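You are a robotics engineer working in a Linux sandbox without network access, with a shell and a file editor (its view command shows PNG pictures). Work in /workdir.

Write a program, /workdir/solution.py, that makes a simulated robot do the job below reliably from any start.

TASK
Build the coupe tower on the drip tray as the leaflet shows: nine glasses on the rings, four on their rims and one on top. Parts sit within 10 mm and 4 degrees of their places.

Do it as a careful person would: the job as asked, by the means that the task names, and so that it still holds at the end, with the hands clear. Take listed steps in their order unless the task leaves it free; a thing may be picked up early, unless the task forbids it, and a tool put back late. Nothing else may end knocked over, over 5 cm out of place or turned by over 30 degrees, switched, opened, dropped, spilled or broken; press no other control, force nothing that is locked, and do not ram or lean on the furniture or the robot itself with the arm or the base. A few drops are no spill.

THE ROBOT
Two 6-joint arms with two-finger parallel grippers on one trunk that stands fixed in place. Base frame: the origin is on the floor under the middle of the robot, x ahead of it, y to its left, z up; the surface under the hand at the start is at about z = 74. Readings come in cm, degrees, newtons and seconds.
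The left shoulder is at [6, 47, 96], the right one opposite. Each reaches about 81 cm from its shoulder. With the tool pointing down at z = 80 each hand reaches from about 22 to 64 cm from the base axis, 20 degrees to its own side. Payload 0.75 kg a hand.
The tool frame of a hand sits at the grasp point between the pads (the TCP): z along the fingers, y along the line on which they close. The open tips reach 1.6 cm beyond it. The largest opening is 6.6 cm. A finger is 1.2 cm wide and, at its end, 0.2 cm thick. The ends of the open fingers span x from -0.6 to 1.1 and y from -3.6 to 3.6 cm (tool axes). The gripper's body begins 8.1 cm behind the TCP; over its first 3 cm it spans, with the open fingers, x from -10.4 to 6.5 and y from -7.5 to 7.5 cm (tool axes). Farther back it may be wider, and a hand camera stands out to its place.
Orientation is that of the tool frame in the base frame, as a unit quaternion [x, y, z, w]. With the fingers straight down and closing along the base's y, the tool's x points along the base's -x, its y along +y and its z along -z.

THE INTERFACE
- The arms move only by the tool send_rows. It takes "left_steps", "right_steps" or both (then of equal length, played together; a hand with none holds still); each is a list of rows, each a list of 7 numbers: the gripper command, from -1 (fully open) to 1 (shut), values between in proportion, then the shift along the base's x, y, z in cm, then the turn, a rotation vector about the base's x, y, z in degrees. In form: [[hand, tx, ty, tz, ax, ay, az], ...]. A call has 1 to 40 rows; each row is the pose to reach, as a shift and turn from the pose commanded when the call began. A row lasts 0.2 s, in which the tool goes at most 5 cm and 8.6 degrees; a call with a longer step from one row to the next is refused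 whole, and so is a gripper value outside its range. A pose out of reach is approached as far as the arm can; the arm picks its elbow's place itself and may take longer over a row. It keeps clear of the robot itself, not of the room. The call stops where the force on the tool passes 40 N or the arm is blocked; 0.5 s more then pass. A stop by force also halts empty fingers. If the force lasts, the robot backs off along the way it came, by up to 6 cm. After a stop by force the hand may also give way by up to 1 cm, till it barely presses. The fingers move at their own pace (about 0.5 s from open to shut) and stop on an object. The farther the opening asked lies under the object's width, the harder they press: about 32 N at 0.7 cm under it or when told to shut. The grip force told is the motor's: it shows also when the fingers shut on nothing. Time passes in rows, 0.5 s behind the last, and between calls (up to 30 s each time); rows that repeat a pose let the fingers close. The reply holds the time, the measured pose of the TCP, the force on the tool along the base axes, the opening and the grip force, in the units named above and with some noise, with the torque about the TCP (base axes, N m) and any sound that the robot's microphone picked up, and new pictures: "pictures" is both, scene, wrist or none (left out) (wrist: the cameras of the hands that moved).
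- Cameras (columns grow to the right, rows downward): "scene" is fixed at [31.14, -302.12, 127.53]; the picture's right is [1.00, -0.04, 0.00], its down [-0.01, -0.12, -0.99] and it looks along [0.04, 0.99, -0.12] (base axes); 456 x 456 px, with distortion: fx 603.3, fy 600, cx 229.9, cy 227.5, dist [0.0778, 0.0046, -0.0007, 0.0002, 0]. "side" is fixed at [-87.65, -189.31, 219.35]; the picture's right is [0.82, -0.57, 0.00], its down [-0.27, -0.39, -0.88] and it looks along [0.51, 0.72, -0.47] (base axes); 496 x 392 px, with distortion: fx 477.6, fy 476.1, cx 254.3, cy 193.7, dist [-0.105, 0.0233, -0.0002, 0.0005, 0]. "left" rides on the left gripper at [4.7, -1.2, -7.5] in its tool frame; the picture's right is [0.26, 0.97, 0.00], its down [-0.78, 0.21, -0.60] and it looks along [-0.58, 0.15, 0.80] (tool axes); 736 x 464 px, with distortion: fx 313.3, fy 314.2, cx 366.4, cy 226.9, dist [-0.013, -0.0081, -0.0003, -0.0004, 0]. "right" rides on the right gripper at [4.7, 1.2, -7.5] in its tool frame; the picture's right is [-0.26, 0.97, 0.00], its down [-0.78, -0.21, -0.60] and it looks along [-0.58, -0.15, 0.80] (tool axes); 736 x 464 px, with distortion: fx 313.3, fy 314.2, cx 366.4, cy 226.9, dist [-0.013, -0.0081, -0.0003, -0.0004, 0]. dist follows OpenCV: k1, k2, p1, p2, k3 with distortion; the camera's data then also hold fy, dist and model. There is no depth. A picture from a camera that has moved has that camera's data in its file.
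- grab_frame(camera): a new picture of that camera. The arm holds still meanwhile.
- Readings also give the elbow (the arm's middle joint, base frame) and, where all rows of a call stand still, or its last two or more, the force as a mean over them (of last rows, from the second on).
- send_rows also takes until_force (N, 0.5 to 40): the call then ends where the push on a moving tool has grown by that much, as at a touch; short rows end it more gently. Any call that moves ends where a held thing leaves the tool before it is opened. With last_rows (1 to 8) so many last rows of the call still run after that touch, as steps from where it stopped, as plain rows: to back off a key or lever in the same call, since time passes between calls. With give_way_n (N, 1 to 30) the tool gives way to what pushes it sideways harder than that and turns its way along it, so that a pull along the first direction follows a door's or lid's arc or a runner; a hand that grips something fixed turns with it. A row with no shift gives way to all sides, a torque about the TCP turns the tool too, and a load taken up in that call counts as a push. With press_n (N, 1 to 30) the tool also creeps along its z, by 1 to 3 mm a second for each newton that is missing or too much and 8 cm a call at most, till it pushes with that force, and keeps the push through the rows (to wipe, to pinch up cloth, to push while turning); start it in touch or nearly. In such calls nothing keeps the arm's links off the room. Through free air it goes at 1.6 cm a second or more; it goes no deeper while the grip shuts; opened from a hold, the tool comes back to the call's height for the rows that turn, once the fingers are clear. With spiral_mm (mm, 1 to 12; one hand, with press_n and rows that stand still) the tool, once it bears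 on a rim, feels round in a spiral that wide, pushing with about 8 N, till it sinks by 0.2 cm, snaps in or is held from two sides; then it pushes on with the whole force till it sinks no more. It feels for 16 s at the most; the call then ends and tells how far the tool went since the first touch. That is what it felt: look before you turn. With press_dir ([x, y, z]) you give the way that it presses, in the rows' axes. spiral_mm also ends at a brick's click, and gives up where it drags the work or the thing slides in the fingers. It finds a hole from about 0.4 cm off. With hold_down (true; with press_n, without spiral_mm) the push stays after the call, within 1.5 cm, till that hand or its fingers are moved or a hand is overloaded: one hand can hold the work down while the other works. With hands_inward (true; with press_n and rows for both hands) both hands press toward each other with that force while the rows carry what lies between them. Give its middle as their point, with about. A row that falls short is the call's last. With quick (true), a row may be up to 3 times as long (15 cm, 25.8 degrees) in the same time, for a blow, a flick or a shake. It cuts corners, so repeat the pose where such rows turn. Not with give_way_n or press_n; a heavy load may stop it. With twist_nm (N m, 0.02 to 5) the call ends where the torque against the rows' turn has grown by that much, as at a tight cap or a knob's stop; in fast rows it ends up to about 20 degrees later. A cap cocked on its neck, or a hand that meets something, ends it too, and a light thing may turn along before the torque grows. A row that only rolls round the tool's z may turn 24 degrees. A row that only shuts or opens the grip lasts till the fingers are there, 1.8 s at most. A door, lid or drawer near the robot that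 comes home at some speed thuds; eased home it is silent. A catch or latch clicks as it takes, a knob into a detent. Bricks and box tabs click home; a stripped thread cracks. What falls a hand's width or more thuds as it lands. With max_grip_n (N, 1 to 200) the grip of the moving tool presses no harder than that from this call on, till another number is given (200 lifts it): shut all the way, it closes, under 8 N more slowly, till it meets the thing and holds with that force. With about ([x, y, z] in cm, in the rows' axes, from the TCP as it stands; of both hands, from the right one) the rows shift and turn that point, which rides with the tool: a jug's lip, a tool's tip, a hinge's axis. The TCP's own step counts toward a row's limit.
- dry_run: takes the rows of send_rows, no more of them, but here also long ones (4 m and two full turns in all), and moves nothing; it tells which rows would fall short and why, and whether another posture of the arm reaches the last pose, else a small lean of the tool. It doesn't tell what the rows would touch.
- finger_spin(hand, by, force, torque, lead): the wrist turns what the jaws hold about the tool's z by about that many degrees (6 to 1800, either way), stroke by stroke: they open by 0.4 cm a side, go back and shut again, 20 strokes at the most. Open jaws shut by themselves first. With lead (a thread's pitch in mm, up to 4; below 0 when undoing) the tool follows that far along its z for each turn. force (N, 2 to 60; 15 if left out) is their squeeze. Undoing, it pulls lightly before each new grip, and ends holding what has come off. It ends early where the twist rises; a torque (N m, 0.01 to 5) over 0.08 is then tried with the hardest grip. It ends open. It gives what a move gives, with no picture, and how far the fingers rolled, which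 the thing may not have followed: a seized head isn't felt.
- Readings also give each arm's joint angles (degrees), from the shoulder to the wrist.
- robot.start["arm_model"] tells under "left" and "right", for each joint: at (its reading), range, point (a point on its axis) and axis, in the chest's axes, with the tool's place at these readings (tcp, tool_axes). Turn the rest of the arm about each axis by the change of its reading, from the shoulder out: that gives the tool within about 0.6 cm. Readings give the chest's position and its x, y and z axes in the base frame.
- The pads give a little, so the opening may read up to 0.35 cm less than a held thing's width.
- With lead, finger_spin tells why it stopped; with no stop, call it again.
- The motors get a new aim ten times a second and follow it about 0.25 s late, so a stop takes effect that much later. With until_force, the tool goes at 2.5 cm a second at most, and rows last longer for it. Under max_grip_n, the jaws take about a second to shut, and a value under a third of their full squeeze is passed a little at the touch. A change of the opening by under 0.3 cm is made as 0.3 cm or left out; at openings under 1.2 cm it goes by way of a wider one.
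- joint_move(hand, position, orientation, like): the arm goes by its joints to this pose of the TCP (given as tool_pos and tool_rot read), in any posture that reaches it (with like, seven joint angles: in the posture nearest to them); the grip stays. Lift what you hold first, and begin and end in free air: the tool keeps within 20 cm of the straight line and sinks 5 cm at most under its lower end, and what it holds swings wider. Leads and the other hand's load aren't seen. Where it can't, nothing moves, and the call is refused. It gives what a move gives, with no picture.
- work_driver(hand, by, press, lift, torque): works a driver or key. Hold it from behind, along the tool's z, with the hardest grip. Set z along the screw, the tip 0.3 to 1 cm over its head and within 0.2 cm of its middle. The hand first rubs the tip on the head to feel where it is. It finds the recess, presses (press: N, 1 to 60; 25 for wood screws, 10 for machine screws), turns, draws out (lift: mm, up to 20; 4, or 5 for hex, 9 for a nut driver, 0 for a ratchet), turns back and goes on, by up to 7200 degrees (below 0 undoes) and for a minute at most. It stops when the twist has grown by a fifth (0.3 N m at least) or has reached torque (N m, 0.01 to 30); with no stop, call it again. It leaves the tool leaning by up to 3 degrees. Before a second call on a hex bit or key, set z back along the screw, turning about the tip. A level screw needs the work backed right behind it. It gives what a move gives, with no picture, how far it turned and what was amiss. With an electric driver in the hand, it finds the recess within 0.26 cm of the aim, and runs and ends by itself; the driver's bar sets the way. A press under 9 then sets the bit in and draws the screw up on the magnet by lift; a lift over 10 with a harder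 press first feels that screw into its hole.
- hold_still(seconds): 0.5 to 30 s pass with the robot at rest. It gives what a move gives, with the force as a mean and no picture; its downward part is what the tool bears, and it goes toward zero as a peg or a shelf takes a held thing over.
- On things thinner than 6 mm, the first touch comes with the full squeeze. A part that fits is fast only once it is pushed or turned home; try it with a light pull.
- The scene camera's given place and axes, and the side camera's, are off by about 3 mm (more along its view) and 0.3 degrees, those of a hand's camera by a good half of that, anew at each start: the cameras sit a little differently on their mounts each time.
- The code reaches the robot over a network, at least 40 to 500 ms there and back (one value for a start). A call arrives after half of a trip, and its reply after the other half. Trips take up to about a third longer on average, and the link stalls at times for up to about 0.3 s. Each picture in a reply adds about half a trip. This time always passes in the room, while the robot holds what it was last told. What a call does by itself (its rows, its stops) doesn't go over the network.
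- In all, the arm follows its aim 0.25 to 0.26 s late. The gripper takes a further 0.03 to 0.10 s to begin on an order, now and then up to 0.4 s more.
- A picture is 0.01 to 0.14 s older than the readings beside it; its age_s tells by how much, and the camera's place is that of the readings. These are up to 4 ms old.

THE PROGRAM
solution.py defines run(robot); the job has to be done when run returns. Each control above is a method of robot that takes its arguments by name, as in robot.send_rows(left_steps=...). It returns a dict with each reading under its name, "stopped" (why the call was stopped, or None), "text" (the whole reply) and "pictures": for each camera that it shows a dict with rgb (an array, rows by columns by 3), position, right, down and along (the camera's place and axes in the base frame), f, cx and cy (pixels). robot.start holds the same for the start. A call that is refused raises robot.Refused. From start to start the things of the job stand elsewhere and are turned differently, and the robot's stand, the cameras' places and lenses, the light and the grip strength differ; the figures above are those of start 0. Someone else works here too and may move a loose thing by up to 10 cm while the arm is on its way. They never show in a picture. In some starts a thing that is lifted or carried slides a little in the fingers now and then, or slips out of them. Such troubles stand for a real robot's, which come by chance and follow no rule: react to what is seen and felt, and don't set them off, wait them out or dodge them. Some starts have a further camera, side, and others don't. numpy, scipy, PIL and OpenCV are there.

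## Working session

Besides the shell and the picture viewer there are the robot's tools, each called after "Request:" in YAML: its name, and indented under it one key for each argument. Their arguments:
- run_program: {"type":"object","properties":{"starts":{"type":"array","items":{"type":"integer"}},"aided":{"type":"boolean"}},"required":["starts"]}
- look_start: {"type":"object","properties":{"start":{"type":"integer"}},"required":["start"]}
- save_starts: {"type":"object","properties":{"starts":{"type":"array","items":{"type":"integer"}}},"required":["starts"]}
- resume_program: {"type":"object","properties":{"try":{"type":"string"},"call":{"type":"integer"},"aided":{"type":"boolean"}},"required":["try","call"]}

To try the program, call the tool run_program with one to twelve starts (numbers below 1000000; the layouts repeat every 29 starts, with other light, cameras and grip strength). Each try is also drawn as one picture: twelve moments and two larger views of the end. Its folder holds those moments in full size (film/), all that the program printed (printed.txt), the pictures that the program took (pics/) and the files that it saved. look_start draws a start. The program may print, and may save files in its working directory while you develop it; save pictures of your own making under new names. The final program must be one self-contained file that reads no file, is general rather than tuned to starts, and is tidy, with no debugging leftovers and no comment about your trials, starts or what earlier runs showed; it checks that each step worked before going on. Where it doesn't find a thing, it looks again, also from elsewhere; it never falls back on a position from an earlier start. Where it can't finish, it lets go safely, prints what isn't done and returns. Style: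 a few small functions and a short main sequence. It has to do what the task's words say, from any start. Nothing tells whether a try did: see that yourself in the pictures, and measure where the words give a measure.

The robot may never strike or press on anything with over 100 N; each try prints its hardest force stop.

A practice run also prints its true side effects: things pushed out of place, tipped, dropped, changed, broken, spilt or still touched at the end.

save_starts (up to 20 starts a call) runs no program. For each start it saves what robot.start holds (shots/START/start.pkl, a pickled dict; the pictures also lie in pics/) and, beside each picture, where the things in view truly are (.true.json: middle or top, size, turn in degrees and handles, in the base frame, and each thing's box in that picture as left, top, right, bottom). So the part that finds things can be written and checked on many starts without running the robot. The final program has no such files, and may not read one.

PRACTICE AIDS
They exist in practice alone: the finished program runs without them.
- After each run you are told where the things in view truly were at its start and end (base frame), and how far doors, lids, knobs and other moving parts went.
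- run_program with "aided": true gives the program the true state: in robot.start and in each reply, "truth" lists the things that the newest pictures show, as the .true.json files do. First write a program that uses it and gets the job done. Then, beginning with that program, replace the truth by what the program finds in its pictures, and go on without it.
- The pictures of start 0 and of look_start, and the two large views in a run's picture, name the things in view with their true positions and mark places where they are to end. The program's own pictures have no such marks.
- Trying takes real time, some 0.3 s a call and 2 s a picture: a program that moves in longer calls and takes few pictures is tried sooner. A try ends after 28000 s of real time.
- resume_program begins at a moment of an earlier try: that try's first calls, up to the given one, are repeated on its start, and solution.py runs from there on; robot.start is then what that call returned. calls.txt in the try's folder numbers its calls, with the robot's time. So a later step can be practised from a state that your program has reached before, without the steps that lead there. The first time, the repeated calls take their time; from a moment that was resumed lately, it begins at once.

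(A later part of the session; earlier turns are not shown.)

```bash
cd /workdir; rm -rf /tmp/src_024; cp -r src /tmp/src_024; cat src/*.py > solution.py; python3 -c "import solution"; rm -rf __pycache__; wc -l solution.py; grep -nE "truth|open\(|pickle|start [0-9]|print\(" solution.py; awk 'length>120' solution.py | wc -l; md5sum solution.py; sed -n '/the job/,$p' solution.py
```

```text
1064 solution.py
988:        print(f'Trying again: {trouble}.')
1058:        print('The tower stands.')
1060:        print(f'Not done: {trouble}. {len(table.tower)} of {len(STEPS)} coupes are in the tower.')
0
3a0bb84e289694e6ad4a29ce6fcaa0c0  solution.py
# ---------------------------------------------------------------- the job

IN_FRONT = np.array([45, 0, MAT_Z])        # the middle of the hands' reach, where the search begins


def prepare(arms, table):
    """Gets the hands up, finds the tray and calibrates both arms on it."""
    for arm in arms:
        arm.resync()
        position, axes = arm.tool()
        arm.line(np.maximum(position, [-np.inf, -np.inf, 102]), axes, 3.0)
        park(arm)
    for _ in range(3):
        for arm in arms:
            arm.errors, arm.sightings = 0 * arm.errors, []
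        table.tray = find_tray(arms[0], IN_FRONT)
        if all(calibrate(arm, table) for arm in arms):
            return
    raise Trouble('the arms could not be calibrated on the rings')


def fill(arms, table, step, attempt):
    """One attempt at a step's place, after which it is known again where the coupes are."""
    at_hand = [rim for rim in table.spare if table.from_tray(rim.middle)[1] * table.side(step) > 0 and not rim.lies]
    if step not in table.tower and not at_hand:
        survey(arms, table)
    move = plan(arms, table, step)
    placed = bring(move) and not move.is_detour
    table.spare = [rim for rim in table.spare if length(rim.middle - move.rim) > 4]
    if not placed:
        park(move.arm)
    if step == 0 and len(table.tower) < 2:
        placed &= tray_stays(move.arm, table)
    expected = {*table.tower, step} if placed else {*table.tower}
    inspect(move.arm, table, step)
    gone = expected - {*table.tower}
    if gone or not placed:
        if not survey(arms, table, roll=-20 * attempt % 60) and gone:
            raise Trouble('a coupe has gone from the tower')


def build(arms, table):
    """Fills the places in the leaflet's order, and resets any coupe that does not sit well."""
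    attempts, step = [0] * len(STEPS), 0
    while wrong := [s for s in range(len(STEPS)) if not table.sits_well(s, strictly=s == step and attempts[s] < 3)]:
        step = wrong[0]
        if attempts[step] == 7:
            raise Trouble(f'coupe {step + 1} could not be set in its place')
        fill(arms, table, step, attempts[step])
        attempts[step] += 1


def run(robot):
    arms, table = [Arm(robot, 'left'), Arm(robot, 'right')], Table()
    try:
        prepare(arms, table)
        survey(arms, table)
        build(arms, table)
        print('The tower stands.')
    except (Trouble, robot.Refused) as trouble:
        print(f'Not done: {trouble}. {len(table.tower)} of {len(STEPS)} coupes are in the tower.')
        for arm in arms:
            with suppress(Trouble):
                let_go(arm)
                park(arm)
```

Request:
run_program:
  starts: [1001,1002,1003,1004,1005,1006,1007,1008,1009,1010,1011,1012]

```text
start 1001: the program ran to its end; ended at 640 s after 536 calls; force stops 0; side effects: none; picture: runs/024_start1001/film.png
truly, at the start (base frame, cm): coupe middle [26.2, 15.8, 78.4], turned 78.0 degrees; coupe middle [37.2, 15.1, 78.4], turned 89.0 degrees; coupe middle [46.5, 16.5, 78.4], turned 90.0 degrees; coupe middle [28.6, 26.2, 78.4], turned 76.0 degrees; coupe middle [44.4, 31.6, 78.4], turned -168.0 degrees; coupe middle [61.6, 26.5, 78.4], turned -146.0 degrees; coupe middle [33.0, 36.7, 78.4], turned -168.0 degrees; coupe middle [25.2, -21.7, 78.4], turned 92.0 degrees; coupe middle [35.1, -21.5, 78.4], turned 90.0 degrees; coupe middle [44.8, -23.7, 78.4], turned 85.0 degrees; coupe middle [24.6, -32.7, 78.4], turned 91.0 degrees; coupe middle [43.5, -42.9, 78.4], turned -158.0 degrees; coupe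 middle [58.3, -37.8, 78.4], turned -117.0 degrees; coupe middle [29.0, -48.2, 78.4], turned -168.0 degrees; drip tray middle [38.5, -3.0, 74.8], turned -90.0 degrees; tower leaflet middle [65.4, -6.2, 87.3], turned -85.0 degrees
truly, at the end (base frame, cm): coupe middle [38.4, -3.2, 78.9], turned 19.0 degrees; coupe middle [46.2, 5.1, 78.9], turned 60.0 degrees; coupe middle [38.5, 5.1, 78.9], turned 73.0 degrees; coupe middle [30.6, -3.1, 78.9], turned 40.0 degrees; coupe middle [42.4, 0.9, 87.8], turned 115.0 degrees; coupe middle [30.6, 4.7, 78.9], turned -86.0 degrees; coupe middle [34.6, 0.8, 87.8], turned 135.0 degrees; coupe middle [46.3, -11.0, 78.9], turned 139.0 degrees; coupe middle [46.4, -3.0, 78.9], turned 134.0 degrees; coupe middle [38.5, -10.9, 78.9], turned 115.0 degrees; coupe middle [30.6, -10.8, 78.9], turned 136.0 degrees; coupe middle [34.6, -6.9, 87.8], turned -112.0 degrees; coupe middle [42.4, -7.0, 87.8], turned -150.0 degrees; coupe middle [38.5, -3.1, 96.7], turned -56.0 degrees; absinthe glass middle [36.2, -57.5, 79.0], turned 90.0 degrees; absinthe glass middle [26.7, -57.5, 79.0], turned 90.0 degrees
The tower stands.

start 1002: the program ran to its end; ended at 925 s after 581 calls; force stops 0; side effects: none; picture: runs/024_start1002/film.png
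truly, at the start (base frame, cm): coupe middle [24.3, 15.9, 78.4], turned 96.0 degrees; coupe middle [38.1, 15.2, 78.4], turned 91.0 degrees; coupe middle [51.3, 25.0, 78.4], turned -118.0 degrees; coupe middle [48.3, 35.5, 78.4], turned 89.0 degrees; coupe middle [36.5, 24.4, 78.4], turned 89.0 degrees; coupe middle [62.5, 30.8, 78.4], turned -175.0 degrees; coupe middle [28.8, 35.3, 78.4], turned -82.0 degrees; coupe middle [23.3, -22.4, 78.4], turned 103.0 degrees; coupe middle [36.1, -21.7, 78.4], turned -99.0 degrees; coupe middle [52.2, -30.8, 78.4], turned -62.0 degrees; coupe middle [31.5, -38.1, 78.4], turned 6.0 degrees; coupe middle [41.3, -31.7, 78.4], turned 90.0 degrees; coupe middle [54.3, -46.0, 78.4], turned -152.0 degrees; coupe middle [36.5, -48.5, 78.4], turned 177.0 degrees; drip tray middle [38.5, -3.0, 74.8], turned -90.0 degrees; tower leaflet middle [66.9, -3.0, 87.3], turned -90.0 degrees
truly, at the end (base frame, cm): coupe middle [38.6, -3.0, 78.9], turned 15.0 degrees; coupe middle [46.4, 5.0, 78.9], turned 58.0 degrees; coupe middle [30.6, -3.0, 78.9], turned -126.0 degrees; coupe middle [34.8, 1.1, 87.8], turned 53.0 degrees; coupe middle [38.6, 5.0, 78.9], turned 71.0 degrees; coupe middle [30.4, 4.7, 78.9], turned -113.0 degrees; coupe middle [42.5, 1.1, 87.8], turned -156.0 degrees; coupe middle [46.2, -10.8, 78.9], turned 164.0 degrees; coupe middle [46.4, -3.0, 78.9], turned -55.0 degrees; coupe middle [38.7, -10.5, 78.9], turned -93.0 degrees; coupe middle [42.3, -6.7, 87.8], turned 58.0 degrees; coupe middle [30.6, -10.8, 78.9], turned 129.0 degrees; coupe middle [34.6, -6.9, 87.8], turned -173.0 degrees; coupe middle [38.4, -3.0, 96.7], turned -73.0 degrees; absinthe glass middle [36.2, -57.5, 79.0], turned 90.0 degrees; absinthe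 glass middle [26.7, -57.5, 79.0], turned 90.0 degrees
Trying again: a coupe is not where it was.
The tower stands.

start 1003: the program ran to its end; ended at 633 s after 528 calls; force stops 0; side effects: none; picture: runs/024_start1003/film.png
truly, at the start (base frame, cm): coupe middle [30.2, 20.9, 78.4], turned -75.0 degrees; coupe middle [40.4, 20.4, 78.4], turned 83.0 degrees; coupe middle [46.0, 41.4, 78.4], turned 169.0 degrees; coupe middle [26.5, 30.8, 78.4], turned 92.0 degrees; coupe middle [48.8, 30.8, 78.4], turned -91.0 degrees; coupe middle [59.5, 33.7, 78.4], turned -119.0 degrees; coupe middle [27.6, 40.4, 78.4], turned -2.0 degrees; coupe middle [23.6, -16.0, 78.4], turned 92.0 degrees; coupe middle [36.3, -17.2, 78.4], turned 91.0 degrees; coupe middle [46.6, -17.3, 78.4], turned 91.0 degrees; coupe middle [28.4, -28.9, 78.4], turned -105.0 degrees; coupe middle [41.3, -26.7, 78.4], turned 90.0 degrees; coupe middle [63.3, -29.5, 78.4], turned -42.0 degrees; coupe middle [46.8, -39.9, 78.4], turned 47.0 degrees; drip tray middle [38.5, 2.0, 74.8], turned -90.0 degrees; tower leaflet middle [65.6, 0.0, 87.3], turned -85.0 degrees
truly, at the end (base frame, cm): coupe middle [46.3, 9.7, 78.9], turned -89.0 degrees; coupe middle [46.3, 2.1, 78.9], turned 28.0 degrees; coupe middle [38.3, 2.0, 96.7], turned 73.0 degrees; coupe middle [38.3, 9.7, 78.9], turned 66.0 degrees; coupe middle [30.5, 9.9, 78.9], turned -106.0 degrees; coupe middle [42.4, 5.6, 87.8], turned -64.0 degrees; coupe middle [34.6, 5.8, 87.8], turned -47.0 degrees; coupe middle [46.3, -6.2, 78.9], turned 158.0 degrees; coupe middle [38.4, -6.0, 78.9], turned 104.0 degrees; coupe middle [38.6, 2.1, 78.9], turned 141.0 degrees; coupe middle [42.5, -2.3, 87.8], turned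 -55.0 degrees; coupe middle [30.5, -6.0, 78.9], turned 115.0 degrees; coupe middle [30.5, 2.1, 78.9], turned -113.0 degrees; coupe middle [34.5, -1.9, 87.8], turned 80.0 degrees; absinthe glass middle [36.2, -52.5, 79.0], turned 90.0 degrees; absinthe glass middle [26.7, -52.5, 79.0], turned 90.0 degrees
The tower stands.

start 1004: the program ran to its end; ended at 649 s after 569 calls; force stops 0; side effects: none; picture: runs/024_start1004/film.png
truly, at the start (base frame, cm): coupe middle [24.5, 16.3, 78.4], turned 87.0 degrees; coupe middle [34.2, 16.3, 78.4], turned -89.0 degrees; coupe middle [45.9, 15.6, 78.4], turned 83.0 degrees; coupe middle [23.9, 28.4, 78.4], turned 89.0 degrees; coupe middle [49.0, 35.5, 78.4], turned 163.0 degrees; coupe middle [58.7, 24.1, 78.4], turned 77.0 degrees; coupe middle [37.9, 32.4, 78.4], turned 72.0 degrees; coupe middle [24.5, -22.0, 78.4], turned 89.0 degrees; coupe middle [35.8, -21.5, 78.4], turned 79.0 degrees; coupe middle [47.0, -28.0, 78.4], turned 9.0 degrees; coupe middle [33.7, -33.3, 78.4], turned -84.0 degrees; coupe middle [50.6, -44.4, 78.4], turned 156.0 degrees; coupe middle [57.8, -33.3, 78.4], turned 106.0 degrees; coupe middle [36.3, -46.2, 78.4], turned -104.0 degrees; drip tray middle [38.5, -3.0, 74.8], turned -90.0 degrees; tower leaflet middle [64.7, -5.3, 87.3], turned -95.0 degrees
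truly, at the end (base frame, cm): coupe middle [38.5, 4.8, 78.9], turned 34.0 degrees; coupe middle [38.6, -3.2, 78.9], turned -139.0 degrees; coupe middle [46.5, 5.1, 78.9], turned 50.0 degrees; coupe middle [30.6, 5.0, 78.9], turned 31.0 degrees; coupe middle [34.8, 1.1, 87.8], turned 140.0 degrees; coupe middle [30.7, -3.0, 78.9], turned 99.0 degrees; coupe middle [42.5, 1.2, 87.8], turned 1.0 degrees; coupe middle [46.5, -10.7, 78.9], turned 137.0 degrees; coupe middle [46.4, -3.1, 78.9], turned 125.0 degrees; coupe middle [38.4, -10.9, 78.9], turned 32.0 degrees; coupe middle [30.4, -10.9, 78.9], turned -51.0 degrees; coupe middle [34.5, -7.2, 87.8], turned 158.0 degrees; coupe middle [42.5, -6.8, 87.8], turned 69.0 degrees; coupe middle [38.6, -3.1, 96.7], turned 5.0 degrees; absinthe glass middle [36.2, -57.5, 79.0], turned 90.0 degrees; absinthe glass middle [26.7, -57.5, 79.0], turned 90.0 degrees
The tower stands.

start 1005: the program ran to its end; ended at 705 s after 575 calls; force stops 0; side effects: none; picture: runs/024_start1005/film.png
truly, at the start (base frame, cm): coupe middle [36.4, 26.0, 78.4], turned 85.0 degrees; coupe middle [47.3, 26.0, 78.4], turned 87.0 degrees; coupe middle [56.5, 26.5, 78.4], turned 90.0 degrees; coupe middle [41.3, 36.6, 78.4], turned 91.0 degrees; coupe middle [51.2, 35.9, 78.4], turned 91.0 degrees; coupe middle [66.1, 36.8, 78.4], turned 96.0 degrees; coupe middle [46.5, 46.5, 78.4], turned 93.0 degrees; coupe middle [58.8, -36.5, 78.4], turned 179.0 degrees; coupe middle [41.0, -12.7, 78.4], turned 92.0 degrees; coupe middle [56.0, -11.9, 78.4], turned 79.0 degrees; coupe middle [36.9, -23.1, 78.4], turned 105.0 degrees; coupe middle [49.9, -23.2, 78.4], turned 68.0 degrees; coupe middle [63.4, -26.6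, 78.4], turned 97.0 degrees; coupe middle [41.1, -37.0, 78.4], turned -136.0 degrees; drip tray middle [48.5, 7.0, 74.8], turned -90.0 degrees; tower leaflet middle [72.5, 5.5, 87.3], turned -91.0 degrees
truly, at the end (base frame, cm): coupe middle [48.5, 14.9, 78.9], turned 54.0 degrees; coupe middle [56.4, 15.1, 78.9], turned 46.0 degrees; coupe middle [40.7, 15.1, 78.9], turned 66.0 degrees; coupe middle [44.6, 10.9, 87.8], turned 50.0 degrees; coupe middle [52.6, 11.1, 87.8], turned 13.0 degrees; coupe middle [56.4, 7.2, 78.9], turned 125.0 degrees; coupe middle [48.6, 6.8, 96.7], turned 7.0 degrees; coupe middle [52.5, 2.9, 87.8], turned -118.0 degrees; coupe middle [48.6, -0.9, 78.9], turned 143.0 degrees; coupe middle [56.7, -0.6, 78.9], turned 128.0 degrees; coupe middle [40.5, 7.0, 78.9], turned -176.0 degrees; coupe middle [40.6, -0.8, 78.9], turned 112.0 degrees; coupe middle [48.5, 6.9, 78.9], turned 147.0 degrees; coupe middle [44.6, 3.3, 87.8], turned -19.0 degrees; absinthe glass middle [36.7, -47.5, 79.0], turned 90.0 degrees; absinthe glass middle [46.2, -47.5, 79.0], turned 90.0 degrees
Trying again: a coupe is not where it was.
The tower stands.

start 1006: the program ran to its end; ended at 617 s after 530 calls; force stops 0; side effects: none; picture: runs/024_start1006/film.png
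truly, at the start (base frame, cm): coupe middle [25.9, 16.0, 78.4], turned 98.0 degrees; coupe middle [36.7, 16.5, 78.4], turned 89.0 degrees; coupe middle [47.4, 17.7, 78.4], turned 85.0 degrees; coupe middle [33.4, 26.5, 78.4], turned 97.0 degrees; coupe middle [44.2, 30.7, 78.4], turned -142.0 degrees; coupe middle [59.4, 34.4, 78.4], turned -172.0 degrees; coupe middle [30.7, 36.7, 78.4], turned -87.0 degrees; coupe middle [26.1, -22.3, 78.4], turned 88.0 degrees; coupe middle [36.2, -21.2, 78.4], turned 84.0 degrees; coupe middle [47.5, -21.1, 78.4], turned 95.0 degrees; coupe middle [29.4, -40.8, 78.4], turned -83.0 degrees; coupe middle [45.8, -31.4, 78.4], turned 87.0 degrees; coupe middle [60.7, -40.2, 78.4], turned -110.0 degrees; coupe middle [43.5, -45.8, 78.4], turned -118.0 degrees; drip tray middle [38.5, -3.0, 74.8], turned -90.0 degrees; tower leaflet middle [66.2, -0.4, 87.3], turned -99.0 degrees
truly, at the end (base frame, cm): coupe middle [46.3, 5.0, 78.9], turned 41.0 degrees; coupe middle [38.4, -3.1, 78.9], turned 44.0 degrees; coupe middle [38.3, 5.0, 78.9], turned 68.0 degrees; coupe middle [30.5, -2.9, 78.9], turned 51.0 degrees; coupe middle [30.5, 4.9, 78.9], turned 177.0 degrees; coupe middle [42.4, 1.0, 87.8], turned -139.0 degrees; coupe middle [34.6, 0.8, 87.8], turned -143.0 degrees; coupe middle [38.4, -11.0, 78.9], turned 131.0 degrees; coupe middle [46.4, -11.0, 78.9], turned 98.0 degrees; coupe middle [46.4, -3.0, 78.9], turned 139.0 degrees; coupe middle [42.7, -6.8, 87.8], turned -34.0 degrees; coupe middle [30.5, -10.9, 78.9], turned 117.0 degrees; coupe middle [38.5, -2.9, 96.7], turned -156.0 degrees; coupe middle [34.6, -7.1, 87.8], turned -69.0 degrees; absinthe glass middle [36.2, -57.5, 79.0], turned 90.0 degrees; absinthe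 glass middle [26.7, -57.5, 79.0], turned 90.0 degrees
The tower stands.

start 1007: the program ran to its end; ended at 778 s after 559 calls; force stops 0; side effects: none; picture: runs/024_start1007/film.png
truly, at the start (base frame, cm): coupe middle [24.7, 20.4, 78.4], turned 81.0 degrees; coupe middle [34.7, 21.4, 78.4], turned 85.0 degrees; coupe middle [45.5, 22.4, 78.4], turned 78.0 degrees; coupe middle [30.7, 30.7, 78.4], turned 90.0 degrees; coupe middle [52.0, 40.2, 78.4], turned 22.0 degrees; coupe middle [60.5, 29.3, 78.4], turned 175.0 degrees; coupe middle [37.1, 41.6, 78.4], turned -135.0 degrees; coupe middle [25.1, -19.3, 78.4], turned 87.0 degrees; coupe middle [35.7, -17.5, 78.4], turned 89.0 degrees; coupe middle [49.1, -17.7, 78.4], turned 118.0 degrees; coupe middle [30.6, -31.3, 78.4], turned -98.0 degrees; coupe middle [49.2, -41.6, 78.4], turned 5.0 degrees; coupe middle [63.9, -28.0, 78.4], turned 163.0 degrees; coupe middle [24.3, -41.9, 78.4], turned 78.0 degrees; drip tray middle [38.5, 2.0, 74.8], turned -90.0 degrees; tower leaflet middle [66.6, 1.6, 87.3], turned -87.0 degrees
truly, at the end (base frame, cm): coupe middle [46.5, 1.9, 78.9], turned 5.0 degrees; coupe middle [46.5, 10.0, 78.9], turned 66.0 degrees; coupe middle [38.4, 10.1, 78.9], turned 47.0 degrees; coupe middle [42.5, 6.0, 87.8], turned 39.0 degrees; coupe middle [34.7, 6.3, 87.8], turned 47.0 degrees; coupe middle [30.6, 9.8, 78.9], turned -133.0 degrees; coupe middle [38.6, 2.0, 96.7], turned 114.0 degrees; coupe middle [38.4, -5.9, 78.9], turned 130.0 degrees; coupe middle [46.2, -6.0, 78.9], turned 109.0 degrees; coupe middle [38.7, 2.1, 78.9], turned 152.0 degrees; coupe middle [30.4, -5.7, 78.9], turned -73.0 degrees; coupe middle [42.5, -1.8, 87.8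], turned 46.0 degrees; coupe middle [30.6, 2.2, 78.9], turned 107.0 degrees; coupe middle [34.4, -2.0, 87.8], turned 145.0 degrees; absinthe glass middle [36.2, -52.5, 79.0], turned 90.0 degrees; absinthe glass middle [26.7, -52.5, 79.0], turned 90.0 degrees
The tower stands.

start 1008: the program ran to its end; ended at 639 s after 529 calls; force stops 0; side effects: none; picture: runs/024_start1008/film.png
truly, at the start (base frame, cm): coupe middle [38.4, 20.0, 78.4], turned 87.0 degrees; coupe middle [53.1, 20.4, 78.4], turned 79.0 degrees; coupe middle [68.6, 38.8, 78.4], turned 149.0 degrees; coupe middle [42.9, 31.3, 78.4], turned 90.0 degrees; coupe middle [54.9, 30.8, 78.4], turned 76.0 degrees; coupe middle [71.5, 18.4, 78.4], turned 4.0 degrees; coupe middle [42.5, 42.8, 78.4], turned -123.0 degrees; coupe middle [38.4, -16.7, 78.4], turned 84.0 degrees; coupe middle [51.1, -16.8, 78.4], turned 79.0 degrees; coupe middle [53.1, -43.4, 78.4], turned -163.0 degrees; coupe middle [44.4, -28.0, 78.4], turned 66.0 degrees; coupe middle [68.2, -38.8, 78.4], turned -82.0 degrees; coupe middle [41.3, -41.9, 78.4], turned 83.0 degrees; coupe middle [55.7, -29.0, 78.4], turned 89.0 degrees; drip tray middle [53.5, 2.0, 74.8], turned -90.0 degrees
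truly, at the end (base frame, cm): coupe middle [53.6, 9.5, 78.9], turned 52.0 degrees; coupe middle [45.7, 9.8, 78.9], turned 50.0 degrees; coupe middle [61.3, 10.0, 78.9], turned 129.0 degrees; coupe middle [49.6, 5.8, 87.8], turned 15.0 degrees; coupe middle [57.6, 5.9, 87.8], turned -4.0 degrees; coupe middle [61.5, 2.0, 78.9], turned -14.0 degrees; coupe middle [53.5, 1.8, 96.7], turned 162.0 degrees; coupe middle [53.5, 2.2, 78.9], turned 129.0 degrees; coupe middle [53.7, -6.0, 78.9], turned 137.0 degrees; coupe middle [49.6, -2.0, 87.8], turned -44.0 degrees; coupe middle [45.8, 2.0, 78.9], turned 149.0 degrees; coupe middle [61.4, -5.9, 78.9], turned -48.0 degrees; coupe middle [57.4, -1.9, 87.8], turned -103.0 degrees; coupe middle [45.7, -5.7, 78.9], turned 139.0 degrees; absinthe glass middle [41.7, -52.5, 79.0], turned 90.0 degrees; absinthe glass middle [51.2, -52.5, 79.0], turned 90.0 degrees
The tower stands.

start 1009: the program ran to its end; ended at 731 s after 577 calls; force stops 0; side effects: none; picture: runs/024_start1009/film.png
truly, at the start (base frame, cm): coupe middle [30.9, 26.8, 78.4], turned 97.0 degrees; coupe middle [67.1, 29.8, 78.4], turned 83.0 degrees; coupe middle [50.3, 20.7, 78.4], turned 93.0 degrees; coupe middle [30.1, 44.6, 78.4], turned -154.0 degrees; coupe middle [43.9, 31.7, 78.4], turned 76.0 degrees; coupe middle [56.8, 30.7, 78.4], turned 90.0 degrees; coupe middle [57.5, 41.5, 78.4], turned 87.0 degrees; coupe middle [28.1, -16.4, 78.4], turned 87.0 degrees; coupe middle [38.0, -16.3, 78.4], turned 88.0 degrees; coupe middle [50.4, -16.5, 78.4], turned 95.0 degrees; coupe middle [36.1, -26.0, 78.4], turned 87.0 degrees; coupe middle [47.2, -26.8, 78.4], turned 96.0 degrees; coupe middle [62.8, -30.5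, 78.4], turned 104.0 degrees; coupe middle [31.3, -39.6, 78.4], turned 131.0 degrees; drip tray middle [43.5, 2.0, 74.8], turned -90.0 degrees
truly, at the end (base frame, cm): coupe middle [51.3, 10.0, 78.9], turned 79.0 degrees; coupe middle [39.5, 5.8, 87.8], turned 51.0 degrees; coupe middle [51.4, 1.9, 78.9], turned 23.0 degrees; coupe middle [43.4, 1.8, 96.7], turned 80.0 degrees; coupe middle [35.6, 9.7, 78.9], turned 44.0 degrees; coupe middle [43.5, 9.8, 78.9], turned 103.0 degrees; coupe middle [47.7, 5.8, 87.8], turned 91.0 degrees; coupe middle [43.4, -6.0, 78.9], turned 111.0 degrees; coupe middle [43.3, 2.0, 78.9], turned 144.0 degrees; coupe middle [35.5, 1.9, 78.9], turned 141.0 degrees; coupe middle [35.5, -6.3, 78.9], turned 117.0 degrees; coupe middle [47.4, -1.9, 87.8], turned 178.0 degrees; coupe middle [51.4, -5.7, 78.9], turned 68.0 degrees; coupe middle [39.7, -2.1, 87.8], turned -152.0 degrees; absinthe glass middle [31.7, -52.5, 79.0], turned 90.0 degrees; absinthe glass middle [41.2, -52.5, 79.0], turned 90.0 degrees
Trying again: a coupe is not where it was.
The tower stands.

start 1010: the program ran to its end; ended at 731 s after 534 calls; force stops 0; side effects: none; picture: runs/024_start1010/film.png
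truly, at the start (base frame, cm): coupe middle [24.0, 15.7, 78.4], turned 91.0 degrees; coupe middle [33.8, 15.2, 78.4], turned 88.0 degrees; coupe middle [46.8, 15.5, 78.4], turned 90.0 degrees; coupe middle [61.5, 37.3, 78.4], turned 64.0 degrees; coupe middle [37.9, 25.9, 78.4], turned 88.0 degrees; coupe middle [49.2, 30.8, 78.4], turned 116.0 degrees; coupe middle [27.2, 34.5, 78.4], turned -174.0 degrees; coupe middle [24.9, -22.0, 78.4], turned 78.0 degrees; coupe middle [37.2, -21.3, 78.4], turned 90.0 degrees; coupe middle [47.3, -22.2, 78.4], turned 91.0 degrees; coupe middle [26.7, -36.7, 78.4], turned 175.0 degrees; coupe middle [38.7, -36.3, 78.4], turned 97.0 degrees; coupe middle [58.1, -29.1, 78.4], turned -97.0 degrees; coupe middle [56.2, -42.8, 78.4], turned 41.0 degrees; drip tray middle [38.5, -3.0, 74.8], turned -90.0 degrees; tower leaflet middle [62.6, -1.7, 87.3], turned -89.0 degrees
truly, at the end (base frame, cm): coupe middle [38.5, 4.9, 78.9], turned 40.0 degrees; coupe middle [46.3, 5.0, 78.9], turned 61.0 degrees; coupe middle [38.7, -3.1, 78.9], turned 42.0 degrees; coupe middle [34.7, 0.9, 87.8], turned 85.0 degrees; coupe middle [30.7, -3.0, 78.9], turned 46.0 degrees; coupe middle [30.7, 4.9, 78.9], turned 104.0 degrees; coupe middle [42.7, 1.0, 87.8], turned 114.0 degrees; coupe middle [38.5, -10.7, 78.9], turned 130.0 degrees; coupe middle [46.5, -3.0, 78.9], turned 136.0 degrees; coupe middle [46.6, -10.9, 78.9], turned 111.0 degrees; coupe middle [34.6, -6.8, 87.8], turned -153.0 degrees; coupe middle [42.5, -7.0, 87.8], turned 152.0 degrees; coupe middle [30.7, -10.5, 78.9], turned -135.0 degrees; coupe middle [38.5, -2.9, 96.7], turned 29.0 degrees; absinthe glass middle [36.2, -57.5, 79.0], turned 90.0 degrees; absinthe glass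 middle [26.7, -57.5, 79.0], turned 90.0 degrees
The tower stands.

start 1011: the program ran to its end; ended at 728 s after 561 calls; force stops 0; side effects: none; picture: runs/024_start1011/film.png
truly, at the start (base frame, cm): coupe middle [28.0, 26.0, 78.4], turned 103.0 degrees; coupe middle [47.5, 45.7, 78.4], turned -107.0 degrees; coupe middle [39.6, 25.7, 78.4], turned 89.0 degrees; coupe middle [30.5, 37.0, 78.4], turned 88.0 degrees; coupe middle [41.3, 35.7, 78.4], turned 90.0 degrees; coupe middle [58.2, 39.3, 78.4], turned 79.0 degrees; coupe middle [33.3, 46.6, 78.4], turned -173.0 degrees; coupe middle [26.0, -11.4, 78.4], turned 92.0 degrees; coupe middle [35.6, -11.4, 78.4], turned 85.0 degrees; coupe middle [46.4, -10.9, 78.4], turned 88.0 degrees; coupe middle [32.0, -21.9, 78.4], turned 90.0 degrees; coupe middle [41.9, -25.4, 78.4], turned 82.0 degrees; coupe middle [53.3, -25.0, 78.4], turned 123.0 degrees; coupe middle [29.6, -35.7, 78.4], turned 23.0 degrees; drip tray middle [38.5, 7.0, 74.8], turned -90.0 degrees; tower leaflet middle [65.0, 8.0, 87.3], turned -88.0 degrees
truly, at the end (base frame, cm): coupe middle [46.3, 14.8, 78.9], turned 84.0 degrees; coupe middle [34.6, 10.8, 87.8], turned -120.0 degrees; coupe middle [46.5, 7.2, 78.9], turned 59.0 degrees; coupe middle [30.5, 14.8, 78.9], turned 51.0 degrees; coupe middle [38.5, 14.6, 78.9], turned 43.0 degrees; coupe middle [42.5, 10.8, 87.8], turned 120.0 degrees; coupe middle [38.4, 6.9, 96.7], turned 100.0 degrees; coupe middle [38.5, -0.8, 78.9], turned 133.0 degrees; coupe middle [38.2, 7.3, 78.9], turned 151.0 degrees; coupe middle [46.5, -1.0, 78.9], turned 131.0 degrees; coupe middle [30.5, 6.7, 78.9], turned 138.0 degrees; coupe middle [30.6, -0.7, 78.9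], turned 110.0 degrees; coupe middle [42.4, 3.0, 87.8], turned 140.0 degrees; coupe middle [34.7, 3.0, 87.8], turned 96.0 degrees; absinthe glass middle [36.2, -47.5, 79.0], turned 90.0 degrees; absinthe glass middle [26.7, -47.5, 79.0], turned 90.0 degrees
The tower stands.

start 1012: the program ran to its end; ended at 747 s after 530 calls; force stops 0; side effects: none; picture: runs/024_start1012/film.png
truly, at the start (base frame, cm): coupe middle [35.5, 21.6, 78.4], turned 89.0 degrees; coupe middle [68.1, 37.3, 78.4], turned -179.0 degrees; coupe middle [47.8, 21.1, 78.4], turned 102.0 degrees; coupe middle [35.0, 30.7, 78.4], turned 92.0 degrees; coupe middle [46.3, 30.7, 78.4], turned 90.0 degrees; coupe middle [57.3, 34.6, 78.4], turned 86.0 degrees; coupe middle [46.5, 41.0, 78.4], turned -59.0 degrees; coupe middle [30.7, -18.9, 78.4], turned 76.0 degrees; coupe middle [43.6, -17.0, 78.4], turned 71.0 degrees; coupe middle [56.4, -29.7, 78.4], turned 34.0 degrees; coupe middle [44.9, -30.1, 78.4], turned -102.0 degrees; coupe middle [33.9, -37.6, 78.4], turned -149.0 degrees; coupe middle [55.9, -17.7, 78.4], turned -171.0 degrees; coupe middle [49.8, -47.0, 78.4], turned -92.0 degrees; drip tray middle [43.5, 2.0, 74.8], turned -90.0 degrees; tower leaflet middle [72.8, 1.9, 87.3], turned -88.0 degrees
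truly, at the end (base frame, cm): coupe middle [51.3, 9.8, 78.9], turned 61.0 degrees; coupe middle [43.6, 9.9, 78.9], turned -132.0 degrees; coupe middle [51.7, 2.0, 78.9], turned 27.0 degrees; coupe middle [35.7, 9.8, 78.9], turned 66.0 degrees; coupe middle [47.6, 6.1, 87.8], turned 19.0 degrees; coupe middle [39.6, 6.0, 87.8], turned 105.0 degrees; coupe middle [43.7, 1.9, 96.7], turned -138.0 degrees; coupe middle [43.4, -5.9, 78.9], turned 92.0 degrees; coupe middle [43.4, 2.1, 78.9], turned 132.0 degrees; coupe middle [35.7, 1.9, 78.9], turned 50.0 degrees; coupe middle [35.5, -5.8, 78.9], turned -71.0 degrees; coupe middle [47.5, -2.0, 87.8], turned -49.0 degrees; coupe middle [51.3, -5.8, 78.9], turned -149.0 degrees; coupe middle [39.5, -2.0, 87.8], turned -29.0 degrees; absinthe glass middle [41.2, -52.5, 79.0], turned 90.0 degrees; absinthe glass middle [31.7, -52.5, 79.0], turned 90.0 degrees
The tower stands.
```

```bash
cd /workdir; ls runs/024_start1001 runs/024_start1001/film | head -50; ls runs/024_start1001/pics | tail -3; tail -3 runs/024_start1001/calls.txt | cut -c1-300
```

```text
runs/024_start1001:
calls.txt
film
film.png
pics
printed.txt
solution.py

runs/024_start1001/film:
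00_0s.png
01_26s.png
02_64s.png
03_87s.png
04_109s.png
05_154s.png
06_196s.png
07_276s.png
08_343s.png
09_426s.png
10_585s.png
11_640s.png
578_right.png
584_right.json
584_right.png
534 637.3 s send_rows
535 637.4 s grab_frame
536 640.1 s send_rows
```

View /workdir/runs/024_start1005/film.png

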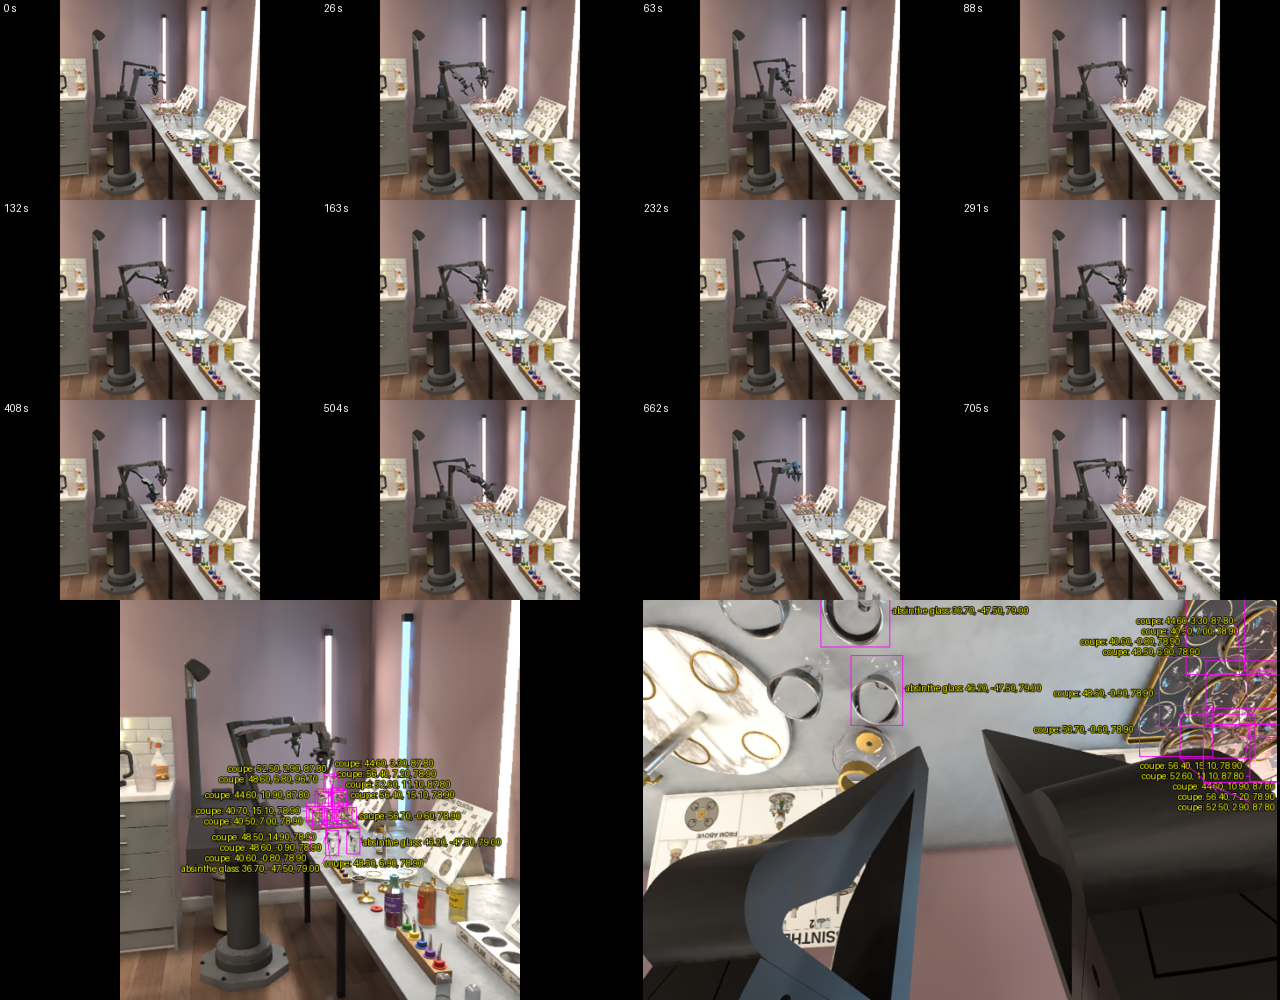

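```bash
cd /workdir/dev; cat > t35.py <<'E'
import sys,numpy as np
P=np.array([[r*7.7,c*7.7,78.9] for r in(-1,0,1) for c in(-1,0,1)]+[[r*3.85,c*3.85,87.8] for r in(-1,1) for c in(-1,1)]+[[0,0,96.7]])
Z={'a':78.9,'b':87.8,'c':96.7}
for line in sys.stdin:
    head,rest=line.split(':'); s,x,y=head.split()
    C=np.array([[float(t.split()[0]),float(t.split()[1]),Z[t.split()[2]]] for t in rest.split(';')])
    D=np.linalg.norm((P+[float(x),float(y),0])[:,None]-C,axis=2)
    print(s,len(C),len(set(D.argmin(1))),'worst mm %.1f'%(10*D.min(1).max()))
E
python3 t35.py <<'E'
1001 38.5 -3: 38.4 -3.2 a;46.2 5.1 a;38.5 5.1 a;30.6 -3.1 a;42.4 0.9 b;30.6 4.7 a;34.6 0.8 b;46.3 -11 a;46.4 -3 a;38.5 -10.9 a;30.6 -10.8 a;34.6 -6.9 b;42.4 -7 b;38.5 -3.1 c
1002 38.5 -3: 38.6 -3 a;46.4 5 a;30.6 -3 a;34.8 1.1 b;38.6 5 a;30.4 4.7 a;42.5 1.1 b;46.2 -10.8 a;46.4 -3 a;38.7 -10.5 a;42.3 -6.7 b;30.6 -10.8 a;34.6 -6.9 b;38.4 -3 c
1003 38.5 2: 46.3 9.7 a;46.3 2.1 a;38.3 2 c;38.3 9.7 a;30.5 9.9 a;42.4 5.6 b;34.6 5.8 b;46.3 -6.2 a;38.4 -6 a;38.6 2.1 a;42.5 -2.3 b;30.5 -6 a;30.5 2.1 a;34.5 -1.9 b
1004 38.5 -3: 38.5 4.8 a;38.6 -3.2 a;46.5 5.1 a;30.6 5 a;34.8 1.1 b;30.7 -3 a;42.5 1.2 b;46.5 -10.7 a;46.4 -3.1 a;38.4 -10.9 a;30.4 -10.9 a;34.5 -7.2 b;42.5 -6.8 b;38.6 -3.1 c
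1005 48.5 7: 48.5 14.9 a;56.4 15.1 a;40.7 15.1 a;44.6 10.9 b;52.6 11.1 b;56.4 7.2 a;48.6 6.8 c;52.5 2.9 b;48.6 -0.9 a;56.7 -0.6 a;40.5 7 a;40.6 -0.8 a;48.5 6.9 a;44.6 3.3 b
1006 38.5 -3: 46.3 5 a;38.4 -3.1 a;38.3 5 a;30.5 -2.9 a;30.5 4.9 a;42.4 1 b;34.6 0.8 b;38.4 -11 a;46.4 -11 a;46.4 -3 a;42.7 -6.8 b;30.5 -10.9 a;38.5 -2.9 c;34.6 -7.1 b
1007 38.5 2: 46.5 1.9 a;46.5 10 a;38.4 10.1 a;42.5 6 b;34.7 6.3 b;30.6 9.8 a;38.6 2 c;38.4 -5.9 a;46.2 -6 a;38.7 2.1 a;30.4 -5.7 a;42.5 -1.8 b;30.6 2.2 a;34.4 -2 b
1008 53.5 2: 53.6 9.5 a;45.7 9.8 a;61.3 10 a;49.6 5.8 b;57.6 5.9 b;61.5 2 a;53.5 1.8 c;53.5 2.2 a;53.7 -6 a;49.6 -2 b;45.8 2 a;61.4 -5.9 a;57.4 -1.9 b;45.7 -5.7 a
1009 43.5 2: 51.3 10 a;39.5 5.8 b;51.4 1.9 a;43.4 1.8 c;35.6 9.7 a;43.5 9.8 a;47.7 5.8 b;43.4 -6 a;43.3 2 a;35.5 1.9 a;35.5 -6.3 a;47.4 -1.9 b;51.4 -5.7 a;39.7 -2.1 b
1010 38.5 -3: 38.5 4.9 a;46.3 5 a;38.7 -3.1 a;34.7 0.9 b;30.7 -3 a;30.7 4.9 a;42.7 1 b;38.5 -10.7 a;46.5 -3 a;46.6 -10.9 a;34.6 -6.8 b;42.5 -7 b;30.7 -10.5 a;38.5 -2.9 c
1011 38.5 7: 46.3 14.8 a;34.6 10.8 b;46.5 7.2 a;30.5 14.8 a;38.5 14.6 a;42.5 10.8 b;38.4 6.9 c;38.5 -0.8 a;38.2 7.3 a;46.5 -1 a;30.5 6.7 a;30.6 -0.7 a;42.4 3 b;34.7 3 b
1012 43.5 2: 51.3 9.8 a;43.6 9.9 a;51.7 2 a;35.7 9.8 a;47.6 6.1 b;39.6 6 b;43.7 1.9 c;43.4 -5.9 a;43.4 2.1 a;35.7 1.9 a;35.5 -5.8 a;47.5 -2 b;51.3 -5.8 a;39.5 -2 b
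E
python3 - <<'E'
import cv2,glob,numpy as np
ims=[]
for d in sorted(glob.glob('/workdir/runs/024_*')):
    f=sorted(glob.glob(d+'/pics/*.png'))[-1]; im=cv2.resize(cv2.imread(f),(460,290)); cv2.putText(im,d[-4:],(5,20),0,.6,(0,255,0),2); ims.append(im)
cv2.imwrite('/tmp/ends.png',np.vstack([np.hstack(ims[i:i+3]) for i in range(0,12,3)]))
E
```

```text
1001 14 14 worst mm 4.0
1002 14 14 worst mm 4.0
1003 14 14 worst mm 5.1
1004 14 14 worst mm 5.0
1005 14 14 worst mm 5.1
1006 14 14 worst mm 3.6
1007 14 14 worst mm 4.5
1008 14 14 worst mm 3.6
1009 14 14 worst mm 6.7
1010 14 14 worst mm 4.5
1011 14 14 worst mm 4.2
1012 14 14 worst mm 5.0
```

View /tmp/ends.png

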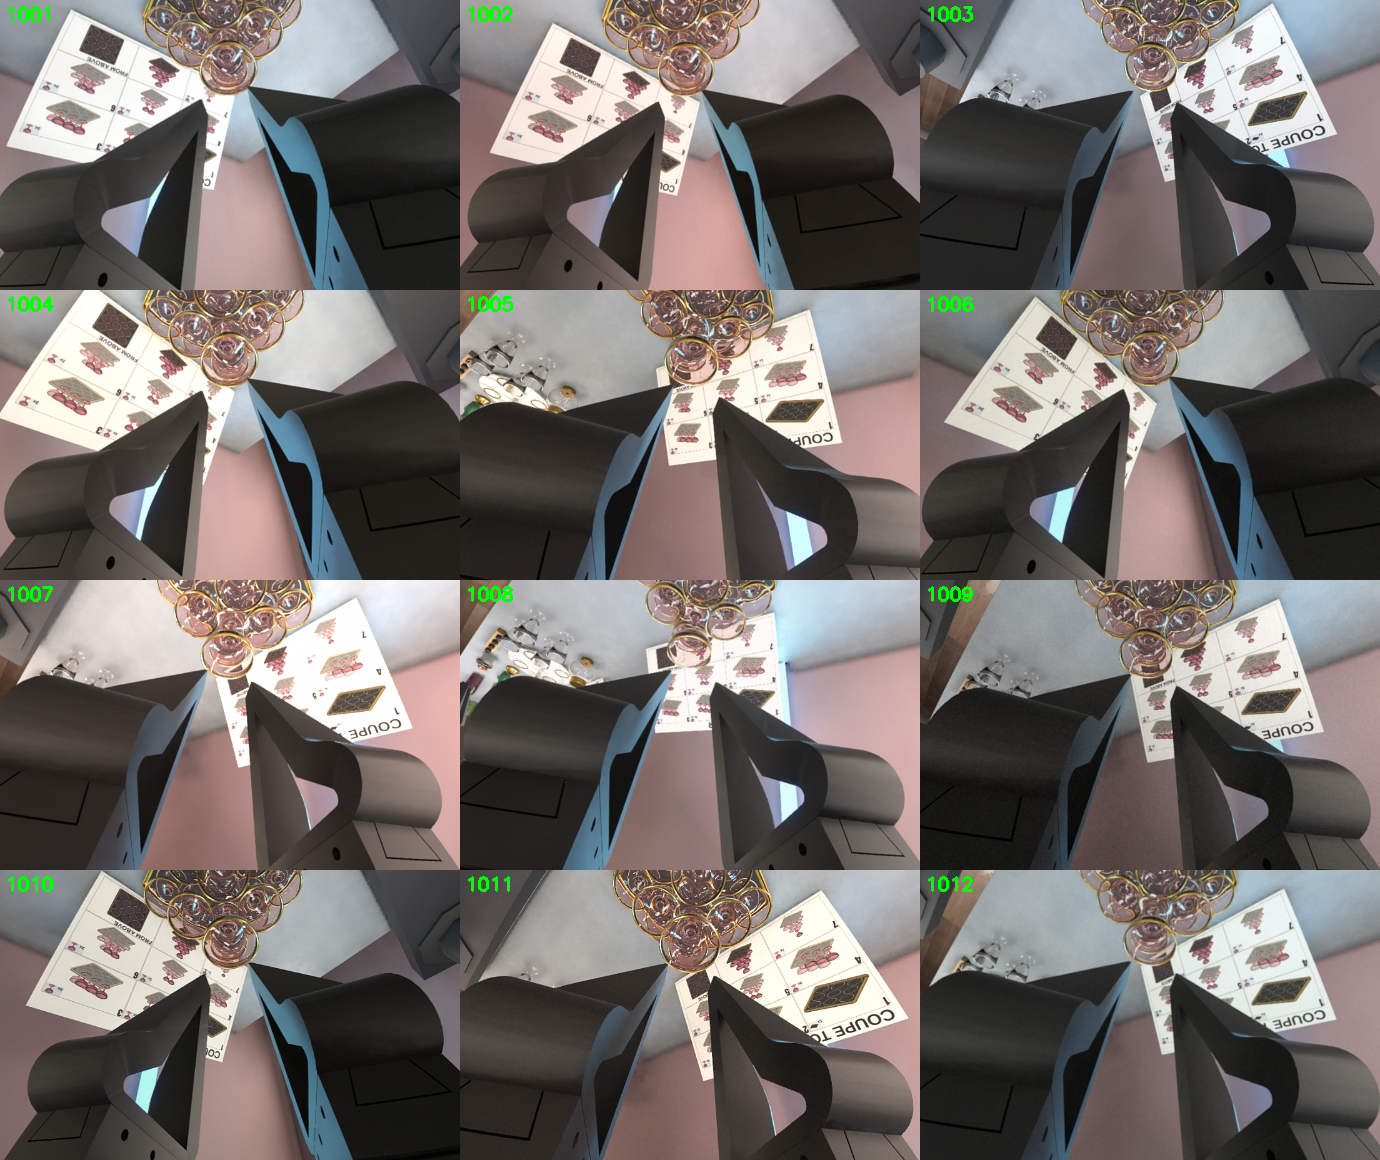

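```bash
cd /workdir; md5sum solution.py
```

```text
3a0bb84e289694e6ad4a29ce6fcaa0c0  solution.py
```

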